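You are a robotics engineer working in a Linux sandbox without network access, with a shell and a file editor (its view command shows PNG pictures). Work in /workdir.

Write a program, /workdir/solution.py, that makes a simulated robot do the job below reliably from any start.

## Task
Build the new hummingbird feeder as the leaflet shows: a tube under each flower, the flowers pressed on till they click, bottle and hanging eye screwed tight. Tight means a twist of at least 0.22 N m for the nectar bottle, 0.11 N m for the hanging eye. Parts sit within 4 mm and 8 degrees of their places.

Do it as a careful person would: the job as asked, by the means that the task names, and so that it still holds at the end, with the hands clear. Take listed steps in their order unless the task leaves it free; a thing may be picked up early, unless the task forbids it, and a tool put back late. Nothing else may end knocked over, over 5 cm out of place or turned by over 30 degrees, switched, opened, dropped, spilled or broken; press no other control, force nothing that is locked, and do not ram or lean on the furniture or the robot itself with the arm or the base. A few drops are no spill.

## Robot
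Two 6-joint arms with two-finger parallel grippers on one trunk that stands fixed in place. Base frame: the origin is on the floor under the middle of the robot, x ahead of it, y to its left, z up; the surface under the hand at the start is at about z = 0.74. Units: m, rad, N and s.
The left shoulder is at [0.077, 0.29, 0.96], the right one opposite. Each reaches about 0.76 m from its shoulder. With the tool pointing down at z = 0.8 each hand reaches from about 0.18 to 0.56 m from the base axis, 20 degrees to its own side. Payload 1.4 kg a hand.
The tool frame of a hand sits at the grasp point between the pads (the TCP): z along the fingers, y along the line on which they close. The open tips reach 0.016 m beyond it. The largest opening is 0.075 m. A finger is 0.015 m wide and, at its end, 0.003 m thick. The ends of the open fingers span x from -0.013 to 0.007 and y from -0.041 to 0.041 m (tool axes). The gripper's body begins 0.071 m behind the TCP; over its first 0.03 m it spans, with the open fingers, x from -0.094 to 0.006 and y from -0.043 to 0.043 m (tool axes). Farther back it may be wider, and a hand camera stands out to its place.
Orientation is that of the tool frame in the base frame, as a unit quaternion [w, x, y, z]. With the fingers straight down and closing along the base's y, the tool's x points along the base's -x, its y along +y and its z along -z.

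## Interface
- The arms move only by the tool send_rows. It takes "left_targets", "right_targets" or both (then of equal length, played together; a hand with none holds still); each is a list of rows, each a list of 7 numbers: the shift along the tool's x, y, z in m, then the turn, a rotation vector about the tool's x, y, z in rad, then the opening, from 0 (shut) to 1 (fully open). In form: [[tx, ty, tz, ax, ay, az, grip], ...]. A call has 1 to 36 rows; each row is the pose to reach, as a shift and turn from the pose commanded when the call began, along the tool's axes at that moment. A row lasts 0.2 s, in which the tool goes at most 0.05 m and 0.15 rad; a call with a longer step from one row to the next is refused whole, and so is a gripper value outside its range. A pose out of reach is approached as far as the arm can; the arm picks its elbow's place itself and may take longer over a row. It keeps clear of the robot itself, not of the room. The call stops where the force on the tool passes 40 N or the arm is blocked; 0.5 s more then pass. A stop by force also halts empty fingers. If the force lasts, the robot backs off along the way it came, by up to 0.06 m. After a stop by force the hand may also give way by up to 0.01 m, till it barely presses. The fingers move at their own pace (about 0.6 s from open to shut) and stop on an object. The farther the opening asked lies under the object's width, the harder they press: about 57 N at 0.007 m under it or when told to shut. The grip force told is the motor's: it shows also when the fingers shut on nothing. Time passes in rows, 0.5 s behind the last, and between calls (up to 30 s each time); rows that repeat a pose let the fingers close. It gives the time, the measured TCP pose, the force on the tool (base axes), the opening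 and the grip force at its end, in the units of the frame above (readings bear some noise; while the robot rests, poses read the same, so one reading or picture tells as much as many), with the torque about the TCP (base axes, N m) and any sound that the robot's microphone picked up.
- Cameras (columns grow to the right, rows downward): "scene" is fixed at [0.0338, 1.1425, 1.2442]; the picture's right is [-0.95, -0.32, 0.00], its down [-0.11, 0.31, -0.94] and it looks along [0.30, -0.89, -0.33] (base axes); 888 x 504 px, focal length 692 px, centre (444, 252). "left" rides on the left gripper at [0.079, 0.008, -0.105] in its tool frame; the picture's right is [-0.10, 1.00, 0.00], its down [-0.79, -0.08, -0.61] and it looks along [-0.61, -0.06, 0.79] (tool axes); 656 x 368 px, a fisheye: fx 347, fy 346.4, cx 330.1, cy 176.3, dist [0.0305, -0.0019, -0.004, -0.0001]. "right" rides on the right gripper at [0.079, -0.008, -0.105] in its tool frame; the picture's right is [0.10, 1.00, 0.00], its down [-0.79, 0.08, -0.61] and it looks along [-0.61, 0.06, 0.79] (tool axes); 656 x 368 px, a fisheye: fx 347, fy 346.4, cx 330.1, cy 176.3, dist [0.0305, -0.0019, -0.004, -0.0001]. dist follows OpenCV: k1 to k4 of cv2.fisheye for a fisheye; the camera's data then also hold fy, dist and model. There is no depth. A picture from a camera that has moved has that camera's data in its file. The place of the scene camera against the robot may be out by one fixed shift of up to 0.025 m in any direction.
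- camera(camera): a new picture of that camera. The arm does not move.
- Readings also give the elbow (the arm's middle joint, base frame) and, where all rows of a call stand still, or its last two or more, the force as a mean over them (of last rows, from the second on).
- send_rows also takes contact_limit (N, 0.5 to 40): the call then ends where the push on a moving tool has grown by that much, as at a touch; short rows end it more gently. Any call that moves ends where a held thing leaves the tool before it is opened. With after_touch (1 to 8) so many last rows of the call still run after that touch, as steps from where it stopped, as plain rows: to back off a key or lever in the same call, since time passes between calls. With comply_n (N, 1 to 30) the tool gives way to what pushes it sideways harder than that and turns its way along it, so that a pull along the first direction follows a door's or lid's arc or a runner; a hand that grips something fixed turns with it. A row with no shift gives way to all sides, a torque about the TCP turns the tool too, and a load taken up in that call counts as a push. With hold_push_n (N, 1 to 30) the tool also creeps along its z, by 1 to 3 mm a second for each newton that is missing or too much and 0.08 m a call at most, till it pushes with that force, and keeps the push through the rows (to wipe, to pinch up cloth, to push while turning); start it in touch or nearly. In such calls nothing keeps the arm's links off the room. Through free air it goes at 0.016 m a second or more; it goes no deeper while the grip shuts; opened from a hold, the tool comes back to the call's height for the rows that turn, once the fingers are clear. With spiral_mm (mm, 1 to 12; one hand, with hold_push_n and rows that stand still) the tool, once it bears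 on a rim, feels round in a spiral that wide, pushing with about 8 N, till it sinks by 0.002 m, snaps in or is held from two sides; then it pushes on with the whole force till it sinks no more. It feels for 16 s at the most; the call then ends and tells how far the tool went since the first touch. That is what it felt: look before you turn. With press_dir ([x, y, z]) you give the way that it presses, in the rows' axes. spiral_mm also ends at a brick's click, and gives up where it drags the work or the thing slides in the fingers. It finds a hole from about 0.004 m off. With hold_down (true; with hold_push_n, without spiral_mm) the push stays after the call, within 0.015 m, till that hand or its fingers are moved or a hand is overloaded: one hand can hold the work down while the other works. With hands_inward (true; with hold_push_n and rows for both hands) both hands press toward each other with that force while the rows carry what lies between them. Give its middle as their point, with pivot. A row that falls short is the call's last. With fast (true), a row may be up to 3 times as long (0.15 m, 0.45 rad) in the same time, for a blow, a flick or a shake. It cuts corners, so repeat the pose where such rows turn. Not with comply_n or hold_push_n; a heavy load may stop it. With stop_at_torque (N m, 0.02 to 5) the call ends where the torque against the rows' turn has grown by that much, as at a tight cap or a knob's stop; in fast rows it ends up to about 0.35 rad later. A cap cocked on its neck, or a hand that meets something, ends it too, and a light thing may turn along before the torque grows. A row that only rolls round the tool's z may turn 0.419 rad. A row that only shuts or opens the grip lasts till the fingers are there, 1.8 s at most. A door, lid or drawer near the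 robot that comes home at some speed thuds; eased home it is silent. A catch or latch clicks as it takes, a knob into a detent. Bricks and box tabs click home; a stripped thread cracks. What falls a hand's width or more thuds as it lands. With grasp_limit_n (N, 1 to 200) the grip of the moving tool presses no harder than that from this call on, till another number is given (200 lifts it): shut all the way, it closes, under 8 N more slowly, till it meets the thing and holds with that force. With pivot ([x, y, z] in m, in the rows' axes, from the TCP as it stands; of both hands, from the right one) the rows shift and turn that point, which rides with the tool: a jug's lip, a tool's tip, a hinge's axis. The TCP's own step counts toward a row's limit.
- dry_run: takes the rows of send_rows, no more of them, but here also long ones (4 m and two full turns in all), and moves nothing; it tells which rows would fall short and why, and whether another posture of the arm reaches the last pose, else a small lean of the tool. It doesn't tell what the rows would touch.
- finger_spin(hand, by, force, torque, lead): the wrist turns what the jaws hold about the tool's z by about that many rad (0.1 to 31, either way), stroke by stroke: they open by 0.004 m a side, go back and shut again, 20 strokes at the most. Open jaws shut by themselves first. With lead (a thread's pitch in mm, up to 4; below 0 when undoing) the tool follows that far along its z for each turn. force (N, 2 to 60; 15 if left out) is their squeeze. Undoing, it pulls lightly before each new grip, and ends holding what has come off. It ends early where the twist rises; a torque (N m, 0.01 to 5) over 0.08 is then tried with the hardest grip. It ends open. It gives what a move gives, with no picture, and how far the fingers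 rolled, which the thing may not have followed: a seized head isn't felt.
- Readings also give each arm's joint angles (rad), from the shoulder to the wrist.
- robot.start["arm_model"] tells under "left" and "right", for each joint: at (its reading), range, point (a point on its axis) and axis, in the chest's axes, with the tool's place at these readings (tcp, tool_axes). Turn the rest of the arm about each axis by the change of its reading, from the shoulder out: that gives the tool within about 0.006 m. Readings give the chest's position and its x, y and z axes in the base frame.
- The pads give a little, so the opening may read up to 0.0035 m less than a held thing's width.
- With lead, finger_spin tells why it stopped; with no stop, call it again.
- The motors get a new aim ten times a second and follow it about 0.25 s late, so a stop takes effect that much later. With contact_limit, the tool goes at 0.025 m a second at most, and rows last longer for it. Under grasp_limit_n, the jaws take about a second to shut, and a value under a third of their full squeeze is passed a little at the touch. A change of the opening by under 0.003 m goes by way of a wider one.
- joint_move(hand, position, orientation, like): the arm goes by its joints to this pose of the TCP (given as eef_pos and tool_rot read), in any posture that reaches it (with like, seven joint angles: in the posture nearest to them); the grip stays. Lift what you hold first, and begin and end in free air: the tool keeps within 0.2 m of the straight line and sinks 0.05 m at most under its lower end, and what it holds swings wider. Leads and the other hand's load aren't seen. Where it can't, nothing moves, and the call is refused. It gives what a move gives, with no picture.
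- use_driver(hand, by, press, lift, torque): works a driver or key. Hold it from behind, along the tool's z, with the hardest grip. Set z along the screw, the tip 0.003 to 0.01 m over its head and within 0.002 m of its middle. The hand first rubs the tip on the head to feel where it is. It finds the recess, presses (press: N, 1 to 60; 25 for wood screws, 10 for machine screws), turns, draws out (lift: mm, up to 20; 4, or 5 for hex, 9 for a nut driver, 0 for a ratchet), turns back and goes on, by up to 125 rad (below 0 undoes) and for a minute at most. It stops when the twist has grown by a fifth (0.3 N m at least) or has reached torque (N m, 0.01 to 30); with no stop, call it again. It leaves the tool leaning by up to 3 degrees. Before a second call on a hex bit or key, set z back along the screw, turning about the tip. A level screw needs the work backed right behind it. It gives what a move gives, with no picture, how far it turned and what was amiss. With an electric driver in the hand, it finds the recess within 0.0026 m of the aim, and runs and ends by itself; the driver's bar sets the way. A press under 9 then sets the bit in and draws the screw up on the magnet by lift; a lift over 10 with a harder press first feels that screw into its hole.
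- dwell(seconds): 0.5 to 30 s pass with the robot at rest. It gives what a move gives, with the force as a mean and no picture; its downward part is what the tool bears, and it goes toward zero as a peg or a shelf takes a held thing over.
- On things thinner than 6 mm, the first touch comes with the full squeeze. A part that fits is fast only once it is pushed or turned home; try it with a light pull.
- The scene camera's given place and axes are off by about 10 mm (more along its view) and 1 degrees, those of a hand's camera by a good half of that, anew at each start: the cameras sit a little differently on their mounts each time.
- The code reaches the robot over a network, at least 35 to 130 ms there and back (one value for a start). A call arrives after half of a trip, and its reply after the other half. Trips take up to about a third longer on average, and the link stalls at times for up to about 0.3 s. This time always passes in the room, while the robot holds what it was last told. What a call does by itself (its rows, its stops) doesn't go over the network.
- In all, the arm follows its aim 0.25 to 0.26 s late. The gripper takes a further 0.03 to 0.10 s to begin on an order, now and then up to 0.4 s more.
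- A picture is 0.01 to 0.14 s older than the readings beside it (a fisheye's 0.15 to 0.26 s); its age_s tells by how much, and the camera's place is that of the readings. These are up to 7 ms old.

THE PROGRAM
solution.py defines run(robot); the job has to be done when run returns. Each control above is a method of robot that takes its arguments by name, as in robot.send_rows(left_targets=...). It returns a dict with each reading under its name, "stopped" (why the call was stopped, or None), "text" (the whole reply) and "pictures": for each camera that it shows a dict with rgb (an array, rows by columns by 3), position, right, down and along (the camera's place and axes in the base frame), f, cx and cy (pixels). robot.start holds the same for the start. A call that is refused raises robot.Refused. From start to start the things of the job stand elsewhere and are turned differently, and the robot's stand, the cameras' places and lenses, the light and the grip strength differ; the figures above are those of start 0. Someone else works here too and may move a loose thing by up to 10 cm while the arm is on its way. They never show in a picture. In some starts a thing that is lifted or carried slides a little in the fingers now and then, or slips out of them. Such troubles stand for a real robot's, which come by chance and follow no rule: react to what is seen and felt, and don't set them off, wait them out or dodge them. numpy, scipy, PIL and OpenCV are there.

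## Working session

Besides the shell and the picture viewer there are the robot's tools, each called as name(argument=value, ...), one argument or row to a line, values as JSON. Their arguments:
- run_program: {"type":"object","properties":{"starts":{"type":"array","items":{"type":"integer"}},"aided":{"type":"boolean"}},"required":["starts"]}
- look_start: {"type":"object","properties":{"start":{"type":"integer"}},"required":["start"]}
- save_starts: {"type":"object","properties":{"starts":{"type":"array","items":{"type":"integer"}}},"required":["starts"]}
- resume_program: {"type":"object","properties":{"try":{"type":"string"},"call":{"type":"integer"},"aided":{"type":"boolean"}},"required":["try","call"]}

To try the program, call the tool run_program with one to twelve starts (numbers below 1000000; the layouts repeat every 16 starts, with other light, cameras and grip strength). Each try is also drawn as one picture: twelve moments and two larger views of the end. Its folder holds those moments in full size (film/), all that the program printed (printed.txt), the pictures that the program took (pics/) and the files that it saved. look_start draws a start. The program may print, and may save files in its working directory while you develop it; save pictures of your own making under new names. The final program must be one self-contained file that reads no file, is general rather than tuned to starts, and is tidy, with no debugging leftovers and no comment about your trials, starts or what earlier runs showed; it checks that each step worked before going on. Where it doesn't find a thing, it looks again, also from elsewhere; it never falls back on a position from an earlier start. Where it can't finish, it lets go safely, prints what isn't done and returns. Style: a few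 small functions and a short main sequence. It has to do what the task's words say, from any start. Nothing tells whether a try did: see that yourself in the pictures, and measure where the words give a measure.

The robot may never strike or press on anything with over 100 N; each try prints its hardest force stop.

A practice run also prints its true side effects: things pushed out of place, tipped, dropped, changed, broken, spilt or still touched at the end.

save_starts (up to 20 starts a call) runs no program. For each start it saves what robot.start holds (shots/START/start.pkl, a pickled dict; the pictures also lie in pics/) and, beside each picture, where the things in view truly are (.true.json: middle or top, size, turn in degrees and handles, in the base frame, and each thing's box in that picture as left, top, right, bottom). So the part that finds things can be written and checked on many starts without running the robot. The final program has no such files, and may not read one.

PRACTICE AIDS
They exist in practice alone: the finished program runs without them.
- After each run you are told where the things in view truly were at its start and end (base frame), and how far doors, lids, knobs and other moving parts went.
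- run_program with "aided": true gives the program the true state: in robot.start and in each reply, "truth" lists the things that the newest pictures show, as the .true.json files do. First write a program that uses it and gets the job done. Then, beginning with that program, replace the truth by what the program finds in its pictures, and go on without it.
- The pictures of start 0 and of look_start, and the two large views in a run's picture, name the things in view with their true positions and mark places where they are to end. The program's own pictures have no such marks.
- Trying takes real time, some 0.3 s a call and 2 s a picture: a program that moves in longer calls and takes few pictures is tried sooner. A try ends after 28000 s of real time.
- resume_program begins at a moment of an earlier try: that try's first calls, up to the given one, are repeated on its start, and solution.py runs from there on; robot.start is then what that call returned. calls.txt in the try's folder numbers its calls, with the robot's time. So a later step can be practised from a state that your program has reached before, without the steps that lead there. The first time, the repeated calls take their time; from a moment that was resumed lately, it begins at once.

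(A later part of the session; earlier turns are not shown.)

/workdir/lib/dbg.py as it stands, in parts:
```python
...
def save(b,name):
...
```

```bash
cd /workdir && python build.py && wc -l solution.py && grep -n -i -E "note|checkpoint|describe|G\.|print\(|open\(" solution.py | head -30; grep -n "def plan_drag" -A45 lib/p5_plan.py; grep -n "def drag" -A30 lib/p7_job.py; grep -n "def plans" -A50 lib/p7_job.py
```

```text
2093 lines
2093 solution.py
150:    return q + np.linalg.solve(J.T @ J + np.eye(6), J.T @ (error * weight))
264:        quad = rng.choice(len(q), 20000, p=area / area.sum())
265:        u, v = np.clip(rng.uniform(-0.15, 1.15, (2, len(quad), 1)), 0, 1)
464:        values, vectors = np.linalg.eigh(covariance)
472:            twist = covariance @ np.linalg.solve(np.eye(6) + weight @ covariance, pull)
747:        nudged = np.linalg.solve(np.eye(6) + match.weight @ expected, match.weight @ match.twist) @ match.twist > 25
1124:    """A cost near the poses in which things have gone wrong."""
1323:    """The lowest way up, across and down that keeps the hand and its load well clear of everything."""
1363:        self.sag, self.clicks = SAG.copy(), 0
1488:        change = np.clip(np.linalg.pinv(J[:, 3:] * weights[:, None]) @ (np.r_[shift, spin] * weights), -0.05, 0.05)
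2088:        print(f'Cannot go on: {reason}.')
2093:    print(f'Not done: {", ".join(left)}.' if left else 'The feeder is built.')
277:def plan_drag(world, body):
278-    """The arm and pose with which shut fingers lie on a far part, as far over it as can be; on its side, a hand reaches farther."""
279-    plans, dots = [], obstacles(world, body)
280-    for hand, side in product(world.hands.values(), (1, -1)):
281-        ahead = at(*body.middle()) @ turn(z=bearing(hand.side, body.middle()) - 0.16 * side)
282-        x, y, z = seen_from(ahead, body.dots())
283-        x, z = x[abs(y) < 0.006], z[abs(y) < 0.006]
284-        for beyond, tilt in product(np.linspace(min(x.min() + 0.01, 0), x.max() + 0.01, 12), np.arange(0.7, 1.35, 0.05)):
285-            height = (z - (beyond - x) / np.tan(tilt + 0.17))[x < beyond + 0.002].max(initial=0) + 0.002
286-            T = ahead @ at(beyond, 0, height) @ turn(y=-tilt) @ DOWN @ turn(z=1.5 * side) @ at(z=-0.015)
287-            if strain(hand, T) < np.inf and clearance(hand, T, 0, dots) > 0.006:
288-                cost = strain(hand, T) + distrust(hand, T) + 3 * tilt - 1000 * beyond
289-                plans.append(Plan(cost, body, hand.side, Grasp(T, 0, tilt, -beyond, 0), 0, None))
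290-    return cheapest(plans)
291-
292-
293-def turned_about(axis, T, angles):
294-    """The pose T turned clockwise about the vertical through a point, by each of the angles."""
295-    return np.array([at(*axis) @ turn(z=-angle) @ at(*-axis) for angle in angles]) @ T
296-
297-
298-def sweep(hand, axis, T):
299-    """How far a hand at T can turn clockwise about the vertical through a point, up to half a turn."""
300-    angles = np.linspace(0, 3.1, 32)
301-    return angles[max(np.cumprod(strain(hand, turned_about(axis, T, angles)) < 0.7).sum() - 1, 0)]
302-
303-
304-def plan_stroke(world, body):
305-    """The arm and grasp with which a part on its thread can be turned farthest."""
306-    plans, axis = [], body.pose()[:3, 3]
307-    for hand, grasp in product(world.hands.values(), grasps(body.kind, upright(body.pose()))):
308-        if 0.1 < grasp.tilt < 0.8 and strain(hand, grasp.T) < 0.8 and strain(hand, backed_off(grasp.T, 0.02)) < np.inf:
309-            cost = 2 * abs(grasp.tilt - 0.24) + grasp.cost + 3 * norm((hand.T - grasp.T)[:3, 3]) + distrust(hand, grasp.T)
310-            plans.append(Plan(cost - sweep(hand, axis, grasp.T), body, hand.side, grasp, max(grasp.width, 0.028) + 0.019, None))
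311-    return cheapest(plans)
312-
313-
314-def stretched(hand, T, most=0.5):
315-    """Joint angles for a pose, with the tool leant outward about its tip by as much as reach demands."""
316-    axis = np.cross([0, 0, 1], unit((SHOULDER[hand.side] - T[:3, 3]) * [1, 1, 0]))
317-    for tilt in np.arange(0, most, 0.02):
318-        q = hand.joints_for(pose(T[:3, 3], rot(axis * tilt) @ T[:3, :3]))
319-        if hand.slack(q) > 0.025 and q[2] > 0.38:
320-            return q
321-    return np.full(6, np.nan)
322-
252:    def drag(self, plan):
253-        """Draw a part that is too far to be grasped nearer, under the shut fingers, and look for it anew."""
254-        arm, body, self.last_place = self.use(plan.side), plan.body, plan.body.T[:2, 3]
255-        hold, inward = at(*-body.middle()) @ plan.grasp.T, unit((SHOULDER[plan.side] - body.middle()) * [1, 1, 0])
256-        arm.travel(at(z=0.025) @ plan.grasp.T, 0)
257-        for height in (0.012, 0.005):
258-            self.confirm(arm, body)
259-            arm.settle(at(*body.middle()) @ at(z=height) @ hold, PADS, 0.002, 0.002)
260-        arm.move(at(*body.middle()) @ hold, 0.002, push=1.2, relax=False)
261-        arm.move(at(*body.middle() + 0.045 * inward) @ hold, 0.003, push=1.2)
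262-        note('  drawn', describe(body), plan.grasp.short, plan.grasp.tilt, arm.error(at(*body.middle()) @ hold, PADS)[0])
263-        self.world.forget(body)
264-        arm.move(backed_off(arm.hand.T, 0.04))
265-        arm.look([body.kind])
266-
267-    def release(self, arm, seat=None):
268-        """Stop pushing, open the fingers and draw them back."""
269-        body = arm.load
270-        arm.follow([arm.hand.q], hold=0)
271-        T = body.pose()
272-        if seat:
273-            T = at(*seat_pose(seat, offset(body, seat)[2] * (body.kind in TWISTS))[:3, 3]) @ turn(z=heading(T))
274-            body.put(self.basin, inv(self.basin.pose()) @ T, SEATED, 0.3)
275-        elif lean(T) < 0.3:
276-            body.put(None, resting(body.kind, turn(z=heading(T)), T[:2, 3]), STANDING)
277-        else:
278-            body.put(None, T, FALLEN)
279-        arm.grip(max(arm.hand.width, 0.028) + 0.019 if body.kind in TWISTS else arm.hand.width + 0.011)
280-        arm.move(backed_off(arm.hand.T, 0.025), 0.006)
281-
282-    def set_down(self, arm, T):
477:    def plans(self, kind):
478-        """Moves that would help, the most urgent first; fallen parts go before the others, while there is a choice of seats."""
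479-        goals, parts = seat_goals(kind, self.choices(kind)), self.loose(kind)
480-        fallen = [body for body in parts if lean(body.T) > 0.5]
481-        yield self.plan_clearing(parts, ['bottle'], 0.002)
482-        if not self.fitted(kind, 'ring'):
483-            yield self.plan_workplace(0.5 if self.fitted('cover') else 0.45)
484-        yield self.plan_fetch(fallen, goals)
485-        yield self.plan_clearing(fallen, PLACES, 0.015)
486-        plan = self.plan_fetch([body for body in parts if body not in fallen], goals)
487-        if (not plan or plan.cost > 2.5) and not self.fitted('ring') and any(within_grasp(self.world, body) for body in parts):
488-            yield self.plan_clearing([self.basin], ['bottle'], 0.02)
489-            yield self.plan_basin(goals.poses[:, :3, 3], [plan.side] if plan else SHOULDER, 0.52 if plan else 0.4)
490-        yield plan
491-        yield self.plan_clearing(parts, HOLDS, 0.025)
492-        far = [body for body in parts if shoulder_distance(body.T[:2, 3]) > 0.6 and not within_grasp(self.world, body)]
493-        yield cheapest(plan_drag(self.world, body) for body in far)
494-
495-    def fetch(self, kind):
496-        """Pick up what has to be moved next; if nothing can be, look more closely, then allow the fingers to brush past things."""
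497-        self.account()
498-        self.find(kind)
499-        views = self.views_of(self.loose(kind)[0].T[:2, 3])
500-        for self.world.leeway in (0, 0, 0.004, 0.007):
501-            plan = next(filter(None, self.plans(kind)), None)
502-            if plan:
503-                return self.pick(plan) if plan.goals else self.drag(plan)
504-            note('REVIEW', kind)
505-            for arm in views:
506-                arm.look(KINDS)
507-            self.find(kind)
508-        raise Hopeless(f'no hand can get at the {kind}')
509-
510-    def deliver(self, arm):
511-        """Take the load to the easiest seat, unless it is bound for the table or has not gone in with this hold."""
512-        self.deliveries += 1
513-        if arm.load.kind in PLACES and self.deliveries <= 3 and (not self.plan.goals or self.plan.goals.depth):
514-            seats = self.choices(arm.load.kind)
515-            goal = easiest_goal(self.world, arm.hand, arm.load, seat_goals(arm.load.kind, seats))
516-            if goal is not None:
517-                return self.fit(arm, seats[goal])
518-        return self.put_away(arm)
519-
520-    def go_on(self, body):
521-        """Take hold of a part that is on its seat but not yet home, and screw or press it on."""
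522-        seat = min(self.choices(body.kind), key=lambda seat: norm((seat_pose(seat) - body.pose()) * [1, 1, 1, 100]))
523-        return self.screw_on(body, seat) if body.kind in TWISTS else self.press_on(body, seat)
524-
525-    def press_on(self, body, seat):
526-        plan = plan_transfer(self.world, body, body.pose(), seat_goals(body.kind, [seat]), obstacles(self.world, body) - [0, 0, 0.004])
527-        self.fit(self.reach(required(plan, body.kind)), seat)
```

```bash
cd /workdir && rm -rf lib047 && cp -r lib lib047 && cp solution.py solution047.py && python -c "import solution"
```

```text
(no output)
```

run_program(
  starts=[170,196,195,187,162,149,150,152,128,129,135,140],
)

```text
start 170: the program ran to its end; ended at 1638 s after 989 calls; force stops 0; side effects: none; picture: runs/047_start170/film.png
truly, at the start (base frame, m): feeder basin middle [0.483, -0.15, 0.773], turned -91.0 degrees; feeder cover middle [0.595, 0.084, 0.751], turned -84.0 degrees; feed tube middle [0.435, 0.0, 0.756], turned 150.0 degrees; feeder perch middle [0.36, -0.313, 0.765], turned -87.0 degrees; feed tube middle [0.45, 0.146, 0.756], turned 67.0 degrees; feeder perch middle [0.363, -0.359, 0.765], turned -87.0 degrees; feed tube middle [0.325, -0.088, 0.756], turned 60.0 degrees; feeder perch middle [0.365, -0.405, 0.765], turned -87.0 degrees; feed tube middle [0.655, -0.123, 0.756], turned 14.0 degrees; feeder perch middle [0.367, -0.451, 0.765], turned -87.0 degrees; feed tube middle [0.638, 0.28, 0.756], turned 87.0 degrees; feeder perch middle [0.369, -0.497, 0.765], turned -87.0 degrees; seal ring middle [0.693, 0.355, 0.743], turned 40.0 degrees; ant moat middle [0.766, 0.159, 0.753], turned -43.0 degrees; feeder flower middle [0.297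, -0.322, 0.75], turned -16.0 degrees; feeder flower middle [0.627, -0.209, 0.75], turned 167.0 degrees
truly, at the end (base frame, m): feeder basin middle [0.425, -0.086, 0.773], turned 28.0 degrees; feeder cover middle [0.426, -0.089, 0.779], turned 28.0 degrees; feeder perch middle [0.501, -0.018, 0.767], turned 46.0 degrees; feeder perch middle [0.38, -0.001, 0.767], turned 118.0 degrees; feeder perch middle [0.415, -0.196, 0.767], turned 82.0 degrees; feeder perch middle [0.326, -0.111, 0.767], turned 10.0 degrees; feeder perch middle [0.522, -0.138, 0.767], turned -26.0 degrees; seal ring middle [0.429, -0.092, 0.793], turned 4.0 degrees; ant moat middle [0.428, -0.094, 0.909], turned -146.0 degrees; feeder flower middle [0.463, -0.056, 0.783], turned -71.0 degrees; feeder flower middle [0.421, -0.142, 0.783], turned 179.0 degrees; feeder flower middle [0.473, -0.114, 0.783], turned 167.0 degrees; feeder flower middle [0.379, -0.101, 0.783], turned -152.0 degrees; feeder flower middle [0.405, -0.048, 0.783], turned 164.0 degrees; nectar bottle middle [0.429, -0.093, 0.864], turned 56.0 degrees; perch block middle [0.366, -0.405, 0.749], turned -87.0 degrees
The feeder is built.

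start 196: the program ran to its end; ended at 1663 s after 991 calls; force stops 0; side effects: none; picture: runs/047_start196/film.png
truly, at the start (base frame, m): feeder basin middle [0.493, -0.132, 0.773], turned -82.0 degrees; feeder cover middle [0.573, 0.111, 0.751], turned 106.0 degrees; feed tube middle [0.718, 0.262, 0.756], turned -76.0 degrees; feeder perch middle [0.426, -0.351, 0.765], turned -95.0 degrees; feed tube middle [0.714, 0.122, 0.756], turned 144.0 degrees; feeder perch middle [0.422, -0.396, 0.765], turned -95.0 degrees; feed tube middle [0.351, 0.166, 0.756], turned 141.0 degrees; feeder perch middle [0.418, -0.442, 0.765], turned -95.0 degrees; feed tube middle [0.653, -0.045, 0.756], turned -177.0 degrees; feeder perch middle [0.414, -0.488, 0.765], turned -95.0 degrees; feed tube middle [0.339, -0.134, 0.756], turned 2.0 degrees; feeder perch middle [0.409, -0.534, 0.765], turned -95.0 degrees; seal ring middle [0.702, 0.351, 0.743], turned -156.0 degrees; ant moat middle [0.768, 0.203, 0.753], turned -172.0 degrees; feeder flower middle [0.701, -0.281, 0.75], turned 141.0 degrees; feeder flower middle [0.755, -0.449, 0.75], turned 103.0 degrees
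truly, at the end (base frame, m): feeder basin middle [0.387, -0.12, 0.773], turned 156.0 degrees; feeder cover middle [0.394, -0.111, 0.779], turned -61.0 degrees; feeder perch middle [0.467, -0.182, 0.767], turned 138.0 degrees; feeder perch middle [0.368, -0.012, 0.767], turned 102.0 degrees; feeder perch middle [0.287, -0.102, 0.767], turned -6.0 degrees; feeder perch middle [0.348, -0.208, 0.767], turned 67.0 degrees; feeder perch middle [0.48, -0.061, 0.767], turned 30.0 degrees; seal ring middle [0.39, -0.113, 0.793], turned 81.0 degrees; ant moat middle [0.391, -0.113, 0.909], turned 140.0 degrees; feeder flower middle [0.369, -0.158, 0.783], turned -156.0 degrees; feeder flower middle [0.341, -0.107, 0.783], turned 114.0 degrees; feeder flower middle [0.427, -0.147, 0.783], turned 27.0 degrees; feeder flower middle [0.381, -0.064, 0.783], turned 142.0 degrees; feeder flower middle [0.434, -0.089, 0.783], turned -42.0 degrees; nectar bottle middle [0.39, -0.113, 0.864], turned 158.0 degrees; hanging eye middle [0.39, -0.113, 0.944], turned -176.0 degrees
The feeder is built.

start 195: the program ran to its end; ended at 1606 s after 1001 calls; force stops 0; side effects: none; picture: runs/047_start195/film.png
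truly, at the start (base frame, m): feeder basin middle [0.54, 0.075, 0.773], turned -85.0 degrees; feeder cover middle [0.629, 0.302, 0.751], turned -87.0 degrees; feed tube middle [0.357, 0.236, 0.756], turned 154.0 degrees; feeder perch middle [0.424, -0.116, 0.765], turned -91.0 degrees; feed tube middle [0.386, 0.106, 0.756], turned 18.0 degrees; feeder perch middle [0.424, -0.162, 0.765], turned -91.0 degrees; feed tube middle [0.489, 0.455, 0.756], turned -90.0 degrees; feeder perch middle [0.423, -0.208, 0.765], turned -91.0 degrees; feed tube middle [0.575, 0.477, 0.756], turned -113.0 degrees; feeder perch middle [0.423, -0.254, 0.765], turned -91.0 degrees; feed tube middle [0.502, 0.255, 0.756], turned 64.0 degrees; feeder perch middle [0.422, -0.3, 0.765], turned -91.0 degrees; seal ring middle [0.351, 0.366, 0.743], turned 115.0 degrees; ant moat middle [0.525, 0.541, 0.753], turned 36.0 degrees; feeder flower middle [0.539, -0.293, 0.75], turned 62.0 degrees; feeder flower middle [0.693, 0.088, 0.75], turned 0.0 degrees
truly, at the end (base frame, m): feeder basin middle [0.353, 0.034, 0.773], turned 125.0 degrees; feeder cover middle [0.357, 0.036, 0.779], turned 124.0 degrees; feeder perch middle [0.394, 0.136, 0.767], turned 71.0 degrees; feeder perch middle [0.277, 0.101, 0.767], turned 143.0 degrees; feeder perch middle [0.463, 0.036, 0.767], turned -1.0 degrees; feeder perch middle [0.274, -0.022, 0.767], turned -145.0 degrees; feeder perch middle [0.389, -0.062, 0.767], turned -73.0 degrees; seal ring middle [0.359, 0.038, 0.793], turned 78.0 degrees; ant moat middle [0.36, 0.039, 0.909], turned -27.0 degrees; feeder flower middle [0.321, 0.069, 0.783], turned -37.0 degrees; feeder flower middle [0.374, -0.01, 0.783], turned -154.0 degrees; feeder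 flower middle [0.377, 0.085, 0.783], turned -8.0 degrees; feeder flower middle [0.41, 0.036, 0.783], turned 92.0 degrees; feeder flower middle [0.318, 0.01, 0.783], turned 21.0 degrees; nectar bottle middle [0.36, 0.038, 0.864], turned -179.0 degrees; hanging eye middle [0.36, 0.038, 0.944], turned 15.0 degrees
The feeder is built.

start 187: the program ran to its end; ended at 1663 s after 1015 calls; force stops 0; side effects: none; picture: runs/047_start187/film.png
truly, at the start (base frame, m): feeder basin middle [0.429, -0.116, 0.773], turned -101.0 degrees; feeder cover middle [0.413, 0.125, 0.751], turned -7.0 degrees; feed tube middle [0.19, -0.079, 0.756], turned -163.0 degrees; feeder perch middle [0.297, -0.345, 0.765], turned -88.0 degrees; feed tube middle [0.224, 0.131, 0.756], turned 93.0 degrees; feeder perch middle [0.299, -0.391, 0.765], turned -88.0 degrees; feed tube middle [0.229, -0.121, 0.756], turned -174.0 degrees; feeder perch middle [0.301, -0.437, 0.765], turned -88.0 degrees; feed tube middle [0.28, -0.058, 0.746], turned -137.0 degrees; feeder perch middle [0.302, -0.483, 0.765], turned -88.0 degrees; feed tube middle [0.224, -0.293, 0.756], turned 155.0 degrees; feeder perch middle [0.304, -0.529, 0.765], turned -87.0 degrees; seal ring middle [0.37, 0.327, 0.743], turned -159.0 degrees; ant moat middle [0.566, 0.344, 0.753], turned -132.0 degrees; feeder flower middle [0.253, -0.062, 0.75], turned 164.0 degrees; feeder flower middle [0.292, -0.275, 0.75], turned 150.0 degrees
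truly, at the end (base frame, m): feeder basin middle [0.429, -0.117, 0.773], turned -102.0 degrees; feeder cover middle [0.424, -0.113, 0.779], turned -30.0 degrees; feeder perch middle [0.433, -0.219, 0.767], turned 96.0 degrees; feeder perch middle [0.327, -0.158, 0.767], turned 24.0 degrees; feeder perch middle [0.352, -0.038, 0.767], turned -48.0 degrees; feeder perch middle [0.474, -0.026, 0.767], turned 59.0 degrees; feeder perch middle [0.523, -0.137, 0.767], turned -12.0 degrees; seal ring middle [0.423, -0.115, 0.793], turned 140.0 degrees; ant moat middle [0.422, -0.115, 0.909], turned 178.0 degrees; feeder flower middle [0.471, -0.127, 0.783], turned -150.0 degrees; feeder flower middle [0.389, -0.079, 0.783], turned 150.0 degrees; feeder flower middle [0.427, -0.166, 0.783], turned -54.0 degrees; feeder flower middle [0.448, -0.073, 0.783], turned 150.0 degrees; feeder flower middle [0.377, -0.136, 0.783], turned -147.0 degrees; nectar bottle middle [0.422, -0.116, 0.864], turned -45.0 degrees; hanging eye middle [0.422, -0.116, 0.944], turned -2.0 degrees
The feeder is built.

start 162: the program ran to its end; ended at 1529 s after 948 calls; force stops 0; side effects: none; picture: runs/047_start162/film.png
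truly, at the start (base frame, m): feeder basin middle [0.508, -0.016, 0.773], turned -87.0 degrees; feeder cover middle [0.63, 0.326, 0.751], turned 88.0 degrees; feed tube middle [0.467, 0.138, 0.756], turned 117.0 degrees; feeder perch middle [0.343, -0.26, 0.765], turned -87.0 degrees; feed tube middle [0.524, 0.14, 0.756], turned -116.0 degrees; feeder perch middle [0.345, -0.306, 0.765], turned -87.0 degrees; feed tube middle [0.368, -0.07, 0.756], turned -170.0 degrees; feeder perch middle [0.348, -0.352, 0.765], turned -87.0 degrees; feed tube middle [0.3, -0.033, 0.756], turned -166.0 degrees; feeder perch middle [0.35, -0.398, 0.765], turned -87.0 degrees; feed tube middle [0.399, 0.243, 0.756], turned -82.0 degrees; feeder perch middle [0.352, -0.444, 0.765], turned -87.0 degrees; seal ring middle [0.307, 0.136, 0.743], turned 172.0 degrees; ant moat middle [0.465, 0.413, 0.753], turned -136.0 degrees; feeder flower middle [0.283, -0.348, 0.75], turned -21.0 degrees; feeder flower middle [0.465, -0.298, 0.75], turned 52.0 degrees
truly, at the end (base frame, m): feeder basin middle [0.389, -0.007, 0.773], turned -87.0 degrees; feeder cover middle [0.378, -0.004, 0.779], turned 56.0 degrees; feeder perch middle [0.41, 0.093, 0.767], turned -105.0 degrees; feeder perch middle [0.485, -0.002, 0.767], turned 3.0 degrees; feeder perch middle [0.295, 0.05, 0.767], turned -33.0 degrees; feeder perch middle [0.418, -0.105, 0.767], turned 111.0 degrees; feeder perch middle [0.301, -0.072, 0.767], turned 39.0 degrees; seal ring middle [0.383, -0.006, 0.793], turned 143.0 degrees; ant moat middle [0.383, -0.008, 0.909], turned 165.0 degrees; feeder flower middle [0.395, 0.042, 0.783], turned -36.0 degrees; feeder flower middle [0.399, -0.053, 0.783], turned 66.0 degrees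; feeder flower middle [0.342, -0.037, 0.783], turned 66.0 degrees; feeder flower middle [0.34, 0.021, 0.783], turned -19.0 degrees; feeder flower middle [0.431, -0.004, 0.783], turned 40.0 degrees; nectar bottle middle [0.382, -0.007, 0.864], turned 163.0 degrees; hanging eye middle [0.382, -0.007, 0.944], turned 13.0 degrees
The feeder is built.

start 149: the program ran to its end; ended at 1454 s after 880 calls; force stops 0; side effects: none; picture: runs/047_start149/film.png
truly, at the start (base frame, m): feeder basin middle [0.39, -0.134, 0.773], turned 2.0 degrees; feeder cover middle [0.507, 0.114, 0.751], turned -106.0 degrees; feed tube middle [0.377, 0.067, 0.756], turned 147.0 degrees; feeder perch middle [0.301, -0.296, 0.765], turned -87.0 degrees; feed tube middle [0.453, 0.289, 0.756], turned 145.0 degrees; feeder perch middle [0.303, -0.342, 0.765], turned -87.0 degrees; feed tube middle [0.248, -0.075, 0.756], turned -11.0 degrees; feeder perch middle [0.306, -0.388, 0.765], turned -87.0 degrees; feed tube middle [0.369, 0.175, 0.756], turned -111.0 degrees; feeder perch middle [0.309, -0.434, 0.765], turned -87.0 degrees; feed tube middle [0.272, 0.184, 0.756], turned 70.0 degrees; feeder perch middle [0.311, -0.48, 0.765], turned -87.0 degrees; seal ring middle [0.335, 0.35, 0.743], turned -24.0 degrees; ant moat middle [0.705, 0.155, 0.753], turned 146.0 degrees; feeder flower middle [0.381, -0.378, 0.75], turned -74.0 degrees; feeder flower middle [0.561, -0.048, 0.75], turned -130.0 degrees
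truly, at the end (base frame, m): feeder basin middle [0.39, -0.133, 0.773], turned 2.0 degrees; feeder cover middle [0.391, -0.144, 0.779], turned -142.0 degrees; feeder perch middle [0.454, -0.222, 0.767], turned 128.0 degrees; feeder perch middle [0.289, -0.113, 0.767], turned -16.0 degrees; feeder perch middle [0.386, -0.037, 0.767], turned 92.0 degrees; feeder perch middle [0.332, -0.228, 0.767], turned 56.0 degrees; feeder perch middle [0.487, -0.105, 0.767], turned 20.0 degrees; seal ring middle [0.39, -0.14, 0.793], turned -125.0 degrees; ant moat middle [0.39, -0.141, 0.909], turned 133.0 degrees; feeder flower middle [0.387, -0.091, 0.783], turned -31.0 degrees; feeder flower middle [0.341, -0.127, 0.783], turned -133.0 degrees; feeder flower middle [0.436, -0.124, 0.783], turned 45.0 degrees; feeder flower middle [0.361, -0.182, 0.783], turned 27.0 degrees; feeder flower middle [0.42, -0.18, 0.783], turned -73.0 degrees; nectar bottle middle [0.39, -0.141, 0.864], turned 96.0 degrees; hanging eye middle [0.39, -0.141, 0.944], turned 175.0 degrees
The feeder is built.

start 150: the program ran to its end; ended at 1651 s after 1006 calls; force stops 0; side effects: none; picture: runs/047_start150/film.png
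truly, at the start (base frame, m): feeder basin middle [0.461, 0.042, 0.773], turned -171.0 degrees; feeder cover middle [0.71, 0.386, 0.751], turned -172.0 degrees; feed tube middle [0.413, 0.38, 0.756], turned 32.0 degrees; feeder perch middle [0.314, -0.169, 0.765], turned -93.0 degrees; feed tube middle [0.251, 0.229, 0.756], turned 74.0 degrees; feeder perch middle [0.312, -0.215, 0.765], turned -93.0 degrees; feed tube middle [0.25, 0.167, 0.756], turned -151.0 degrees; feeder perch middle [0.309, -0.261, 0.765], turned -93.0 degrees; feed tube middle [0.239, 0.291, 0.756], turned -58.0 degrees; feeder perch middle [0.306, -0.307, 0.765], turned -93.0 degrees; feed tube middle [0.492, 0.19, 0.756], turned 46.0 degrees; feeder perch middle [0.304, -0.352, 0.765], turned -93.0 degrees; seal ring middle [0.235, 0.387, 0.743], turned -110.0 degrees; ant moat middle [0.419, 0.454, 0.753], turned -88.0 degrees; feeder flower middle [0.442, -0.168, 0.75], turned -180.0 degrees; feeder flower middle [0.257, 0.093, 0.75], turned -131.0 degrees
truly, at the end (base frame, m): feeder basin middle [0.415, 0.03, 0.773], turned 38.0 degrees; feeder cover middle [0.418, 0.027, 0.779], turned 39.0 degrees; feeder perch middle [0.52, -0.005, 0.767], turned 164.0 degrees; feeder perch middle [0.477, 0.111, 0.767], turned 56.0 degrees; feeder perch middle [0.355, 0.106, 0.767], turned 128.0 degrees; feeder perch middle [0.424, -0.08, 0.767], turned -88.0 degrees; feeder perch middle [0.322, -0.012, 0.767], turned 19.0 degrees; seal ring middle [0.419, 0.025, 0.793], turned -121.0 degrees; ant moat middle [0.42, 0.024, 0.909], turned -164.0 degrees; feeder flower middle [0.423, -0.025, 0.783], turned 61.0 degrees; feeder flower middle [0.448, 0.066, 0.783], turned 120.0 degrees;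 feeder flower middle [0.469, 0.011, 0.783], turned 33.0 degrees; feeder flower middle [0.389, 0.064, 0.783], turned 4.0 degrees; feeder flower middle [0.374, 0.007, 0.783], turned 62.0 degrees; nectar bottle middle [0.42, 0.024, 0.864], turned -135.0 degrees; hanging eye middle [0.42, 0.024, 0.944], turned 100.0 degrees
The feeder is built.

start 152: the program ran to its end; ended at 1449 s after 863 calls; force stops 0; side effects: none; picture: runs/047_start152/film.png
truly, at the start (base frame, m): feeder basin middle [0.355, 0.036, 0.773], turned -81.0 degrees; feeder cover middle [0.421, 0.268, 0.751], turned 2.0 degrees; feed tube middle [0.198, 0.375, 0.756], turned 166.0 degrees; feeder perch middle [0.269, -0.136, 0.765], turned -81.0 degrees; feed tube middle [0.217, 0.248, 0.756], turned -156.0 degrees; feeder perch middle [0.276, -0.181, 0.765], turned -81.0 degrees; feed tube middle [0.489, 0.468, 0.756], turned 94.0 degrees; feeder perch middle [0.283, -0.227, 0.765], turned -81.0 degrees; feed tube middle [0.556, 0.353, 0.756], turned 153.0 degrees; feeder perch middle [0.29, -0.272, 0.765], turned -81.0 degrees; feed tube middle [0.367, 0.399, 0.756], turned 171.0 degrees; feeder perch middle [0.297, -0.318, 0.765], turned -81.0 degrees; seal ring middle [0.34, 0.448, 0.743], turned 84.0 degrees; ant moat middle [0.418, 0.484, 0.753], turned 98.0 degrees; feeder flower middle [0.206, -0.184, 0.75], turned 132.0 degrees; feeder flower middle [0.192, -0.024, 0.75], turned 32.0 degrees
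truly, at the end (base frame, m): feeder basin middle [0.356, 0.036, 0.773], turned -82.0 degrees; feeder cover middle [0.349, 0.039, 0.779], turned -10.0 degrees; feeder perch middle [0.395, -0.058, 0.767], turned -64.0 degrees; feeder perch middle [0.451, 0.05, 0.767], turned 8.0 degrees; feeder perch middle [0.274, -0.038, 0.767], turned -136.0 degrees; feeder perch middle [0.366, 0.137, 0.767], turned 79.0 degrees; feeder perch middle [0.256, 0.083, 0.767], turned -28.0 degrees; seal ring middle [0.348, 0.035, 0.793], turned 34.0 degrees; ant moat middle [0.349, 0.034, 0.909], turned 26.0 degrees; feeder flower middle [0.397, 0.042, 0.783], turned 68.0 degrees; feeder flower middle [0.356, 0.084, 0.783], turned 14.0 degrees; feeder flower middle [0.37, -0.01, 0.783], turned -142.0 degrees; feeder flower middle [0.312, 0.0, 0.783], turned 47.0 degrees; feeder flower middle [0.304, 0.058, 0.783], turned -52.0 degrees; nectar bottle middle [0.349, 0.035, 0.864], turned 150.0 degrees; hanging eye middle [0.349, 0.035, 0.944], turned 17.0 degrees
The feeder is built.

start 128: the program ran to its end; ended at 1584 s after 939 calls; force stops 0; side effects: none; picture: runs/047_start128/film.png
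truly, at the start (base frame, m): feeder basin middle [0.439, -0.072, 0.773], turned 169.0 degrees; feeder cover middle [0.691, 0.164, 0.751], turned 6.0 degrees; feed tube middle [0.37, 0.402, 0.756], turned 128.0 degrees; feeder perch middle [0.36, -0.263, 0.765], turned -90.0 degrees; feed tube middle [0.281, 0.132, 0.756], turned 107.0 degrees; feeder perch middle [0.36, -0.309, 0.765], turned -90.0 degrees; feed tube middle [0.269, 0.03, 0.756], turned 160.0 degrees; feeder perch middle [0.36, -0.355, 0.765], turned -90.0 degrees; feed tube middle [0.335, 0.379, 0.756], turned -86.0 degrees; feeder perch middle [0.36, -0.401, 0.765], turned -90.0 degrees; feed tube middle [0.314, 0.22, 0.756], turned 134.0 degrees; feeder perch middle [0.36, -0.447, 0.765], turned -90.0 degrees; seal ring middle [0.461, 0.369, 0.743], turned 110.0 degrees; ant moat middle [0.664, 0.349, 0.753], turned -36.0 degrees; feeder flower middle [0.423, -0.361, 0.75], turned -154.0 degrees; feeder flower middle [0.425, -0.425, 0.75], turned -89.0 degrees
truly, at the end (base frame, m): feeder basin middle [0.438, -0.071, 0.773], turned 168.0 degrees; feeder cover middle [0.437, -0.061, 0.779], turned 24.0 degrees; feeder perch middle [0.529, -0.116, 0.767], turned 151.0 degrees; feeder perch middle [0.516, 0.006, 0.767], turned 42.0 degrees; feeder perch middle [0.397, 0.031, 0.767], turned 113.0 degrees; feeder perch middle [0.418, -0.166, 0.767], turned 78.0 degrees; feeder perch middle [0.336, -0.075, 0.767], turned 5.0 degrees; seal ring middle [0.439, -0.063, 0.793], turned 63.0 degrees; ant moat middle [0.44, -0.065, 0.909], turned -102.0 degrees; feeder flower middle [0.389, -0.069, 0.783], turned -67.0 degrees; feeder flower middle [0.428, -0.113, 0.783], turned -111.0 degrees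; feeder flower middle [0.482, -0.09, 0.783], turned -25.0 degrees; feeder flower middle [0.419, -0.018, 0.783], turned 23.0 degrees; feeder flower middle [0.476, -0.031, 0.783], turned 165.0 degrees; nectar bottle middle [0.44, -0.064, 0.864], turned 95.0 degrees; hanging eye middle [0.44, -0.064, 0.944], turned -8.0 degrees
The feeder is built.

start 129: the program ran to its end; ended at 1591 s after 946 calls; force stops 0; side effects: none; picture: runs/047_start129/film.png
truly, at the start (base frame, m): feeder basin middle [0.511, -0.006, 0.773], turned -92.0 degrees; feeder cover middle [0.623, 0.323, 0.751], turned 153.0 degrees; feed tube middle [0.378, 0.1, 0.756], turned -114.0 degrees; feeder perch middle [0.318, -0.11, 0.765], turned -88.0 degrees; feed tube middle [0.45, 0.185, 0.756], turned -119.0 degrees; feeder perch middle [0.319, -0.156, 0.765], turned -88.0 degrees; feed tube middle [0.364, 0.143, 0.756], turned 53.0 degrees; feeder perch middle [0.321, -0.202, 0.765], turned -88.0 degrees; feed tube middle [0.387, 0.458, 0.756], turned -46.0 degrees; feeder perch middle [0.322, -0.248, 0.765], turned -88.0 degrees; feed tube middle [0.358, 0.044, 0.756], turned -11.0 degrees; feeder perch middle [0.323, -0.294, 0.765], turned -88.0 degrees; seal ring middle [0.296, 0.318, 0.743], turned 3.0 degrees; ant moat middle [0.463, 0.459, 0.753], turned -146.0 degrees; feeder flower middle [0.511, 0.154, 0.75], turned 84.0 degrees; feeder flower middle [0.431, -0.44, 0.75], turned -133.0 degrees
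truly, at the end (base frame, m): feeder basin middle [0.361, 0.055, 0.773], turned -95.0 degrees; feeder cover middle [0.35, 0.053, 0.779], turned 120.0 degrees; feeder perch middle [0.276, 0.124, 0.767], turned -42.0 degrees; feeder perch middle [0.457, 0.046, 0.767], turned -5.0 degrees; feeder perch middle [0.265, 0.002, 0.767], turned -149.0 degrees; feeder perch middle [0.377, -0.046, 0.767], turned -77.0 degrees; feeder perch middle [0.395, 0.151, 0.767], turned 67.0 degrees; seal ring middle [0.353, 0.056, 0.793], turned 25.0 degrees; ant moat middle [0.354, 0.056, 0.909], turned 162.0 degrees; feeder flower middle [0.373, 0.101, 0.783], turned 87.0 degrees; feeder flower middle [0.316, 0.088, 0.783], turned -38.0 degrees; feeder flower middle [0.31, 0.03, 0.783], turned -155.0 degrees; feeder flower middle [0.403, 0.05, 0.783], turned -156.0 degrees; feeder flower middle [0.364, 0.006, 0.783], turned -83.0 degrees; nectar bottle middle [0.354, 0.056, 0.864], turned 66.0 degrees; hanging eye middle [0.354, 0.056, 0.944], turned -173.0 degrees
The feeder is built.

start 135: the program ran to its end; ended at 1490 s after 859 calls; force stops 0; side effects: none; picture: runs/047_start135/film.png
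truly, at the start (base frame, m): feeder basin middle [0.484, -0.063, 0.773], turned -90.0 degrees; feeder cover middle [0.505, 0.173, 0.751], turned -87.0 degrees; feed tube middle [0.291, 0.312, 0.756], turned -133.0 degrees; feeder perch middle [0.366, -0.237, 0.765], turned -93.0 degrees; feed tube middle [0.34, -0.007, 0.756], turned -127.0 degrees; feeder perch middle [0.364, -0.283, 0.765], turned -93.0 degrees; feed tube middle [0.651, -0.04, 0.756], turned 104.0 degrees; feeder perch middle [0.361, -0.329, 0.765], turned -93.0 degrees; feed tube middle [0.361, 0.413, 0.756], turned 163.0 degrees; feeder perch middle [0.359, -0.375, 0.765], turned -93.0 degrees; feed tube middle [0.341, -0.044, 0.756], turned -111.0 degrees; feeder perch middle [0.357, -0.421, 0.765], turned -93.0 degrees; seal ring middle [0.442, 0.301, 0.743], turned 85.0 degrees; ant moat middle [0.668, 0.262, 0.753], turned -58.0 degrees; feeder flower middle [0.31, -0.176, 0.75], turned -138.0 degrees; feeder flower middle [0.316, -0.103, 0.75], turned -157.0 degrees
truly, at the end (base frame, m): feeder basin middle [0.331, -0.062, 0.773], turned 90.0 degrees; feeder cover middle [0.335, -0.062, 0.779], turned 91.0 degrees; feeder perch middle [0.422, 0.0, 0.767], turned 36.0 degrees; feeder perch middle [0.305, 0.037, 0.767], turned 109.0 degrees; feeder perch middle [0.234, -0.063, 0.767], turned 1.0 degrees; feeder perch middle [0.307, -0.162, 0.767], turned 72.0 degrees; feeder perch middle [0.423, -0.123, 0.767], turned 144.0 degrees; seal ring middle [0.337, -0.061, 0.793], turned 11.0 degrees; ant moat middle [0.339, -0.061, 0.909], turned -123.0 degrees; feeder flower middle [0.379, -0.032, 0.783], turned 27.0 degrees; feeder flower middle [0.38, -0.09, 0.783], turned 57.0 degrees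; feeder flower middle [0.289, -0.062, 0.783], turned -71.0 degrees; feeder flower middle [0.323, -0.014, 0.783], turned 130.0 degrees; feeder flower middle [0.324, -0.109, 0.783], turned -11.0 degrees; nectar bottle middle [0.338, -0.062, 0.864], turned -116.0 degrees; hanging eye middle [0.338, -0.062, 0.944], turned 12.0 degrees
The feeder is built.

start 140: the program ran to its end; ended at 1412 s after 905 calls; force stops 0; side effects: none; picture: runs/047_start140/film.png
truly, at the start (base frame, m): feeder basin middle [0.438, -0.08, 0.773], turned -90.0 degrees; feeder cover middle [0.511, 0.145, 0.751], turned -86.0 degrees; feed tube middle [0.251, 0.041, 0.756], turned 149.0 degrees; feeder perch middle [0.31, -0.263, 0.765], turned -90.0 degrees; feed tube middle [0.395, 0.206, 0.756], turned -84.0 degrees; feeder perch middle [0.31, -0.309, 0.765], turned -90.0 degrees; feed tube middle [0.394, 0.25, 0.756], turned -26.0 degrees; feeder perch middle [0.31, -0.355, 0.765], turned -90.0 degrees; feed tube middle [0.3, -0.08, 0.756], turned -151.0 degrees; feeder perch middle [0.31, -0.401, 0.765], turned -90.0 degrees; feed tube middle [0.435, 0.263, 0.756], turned -66.0 degrees; feeder perch middle [0.31, -0.447, 0.765], turned -90.0 degrees; seal ring middle [0.58, 0.272, 0.743], turned -93.0 degrees; ant moat middle [0.372, 0.354, 0.753], turned -7.0 degrees; feeder flower middle [0.233, -0.424, 0.75], turned 144.0 degrees; feeder flower middle [0.243, -0.128, 0.75], turned -107.0 degrees
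truly, at the end (base frame, m): feeder basin middle [0.438, -0.08, 0.773], turned -90.0 degrees; feeder cover middle [0.434, -0.08, 0.779], turned -90.0 degrees; feeder perch middle [0.534, -0.081, 0.767], turned 180.0 degrees; feeder perch middle [0.462, -0.179, 0.767], turned -72.0 degrees; feeder perch middle [0.346, -0.019, 0.767], turned -36.0 degrees; feeder perch middle [0.463, 0.018, 0.767], turned 72.0 degrees; feeder perch middle [0.347, -0.142, 0.767], turned 36.0 degrees; seal ring middle [0.429, -0.08, 0.793], turned -112.0 degrees; ant moat middle [0.43, -0.08, 0.909], turned -69.0 degrees; feeder flower middle [0.48, -0.08, 0.783], turned -90.0 degrees; feeder flower middle [0.445, -0.032, 0.783], turned -63.0 degrees; feeder flower middle [0.389, -0.051, 0.783], turned 164.0 degrees; feeder flower middle [0.446, -0.127, 0.783], turned -150.0 degrees; feeder flower middle [0.39, -0.11, 0.783], turned -151.0 degrees; nectar bottle middle [0.431, -0.08, 0.864], turned 55.0 degrees; hanging eye middle [0.431, -0.08, 0.944], turned -95.0 degrees
The feeder is built.
```

View /workdir/runs/047_start170/film.png

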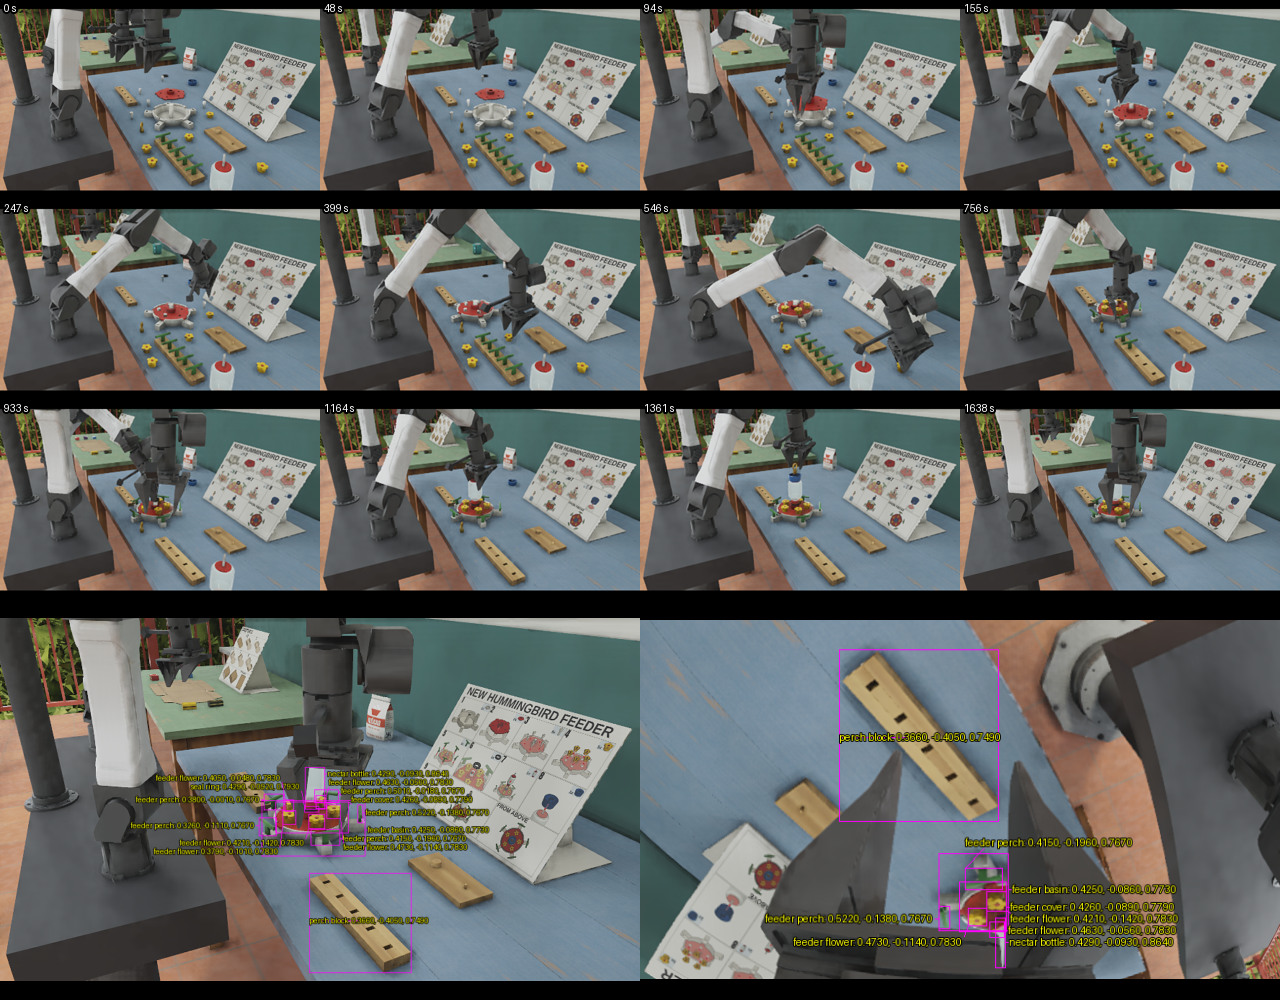

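```bash
cd /workdir && ls runs/047_start170 runs/047_start170/film; tail -n 12 runs/047_start170/calls.txt | cut -c1-220; ls runs/047_start170/pics | tail -n 8
```

```text
runs/047_start170:
calls.txt
film
film.png
pics
printed.txt
solution.py

runs/047_start170/film:
00_0s.png
01_48s.png
02_94s.png
03_155s.png
04_247s.png
05_399s.png
06_546s.png
07_756s.png
08_933s.png
09_1164s.png
10_1361s.png
11_1638s.png
978 1620.7 s joint_move
979 1622.0 s send_rows
980 1623.2 s send_rows
981 1624.4 s send_rows
982 1625.7 s send_rows
983 1626.8 s send_rows
984 1628.0 s send_rows
985 1630.4 s send_rows
986 1630.5 s camera
987 1634.9 s send_rows
988 1636.9 s send_rows
989 1637.7 s joint_move
970_right.json
970_right.png
978_right.json
978_right.png
980_right.json
980_right.png
982_right.json
982_right.png
```

```bash
cd /workdir && ls runs/047_start170/pics | grep png | tail -n 14 | tr '\n' ' '; python - <<'E'
from PIL import Image
import glob
fs=sorted(glob.glob('/workdir/runs/047_start170/pics/*.png'), key=lambda f:int(f.split('/')[-1].split('_')[0]))[-6:]
ims=[Image.open(f).convert('RGB').resize((656,368)) for f in fs]
W=Image.new('RGB',(656*2,368*3))
for i,im in enumerate(ims): W.paste(im,((i%2)*656,(i//2)*368))
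W.save('/workdir/v/e170.png'); print(fs)
E
```

```text
934_right.png 936_right.png 944_right.png 946_right.png 948_right.png 955_right.png 957_right.png 959_right.png 966_right.png 968_right.png 970_right.png 978_right.png 980_right.png 982_right.png ['/workdir/runs/047_start170/pics/1016_right.png', '/workdir/runs/047_start170/pics/1018_right.png', '/workdir/runs/047_start170/pics/1034_right.png', '/workdir/runs/047_start170/pics/1036_right.png', '/workdir/runs/047_start170/pics/1038_right.png', '/workdir/runs/047_start170/pics/1050_right.png']
```

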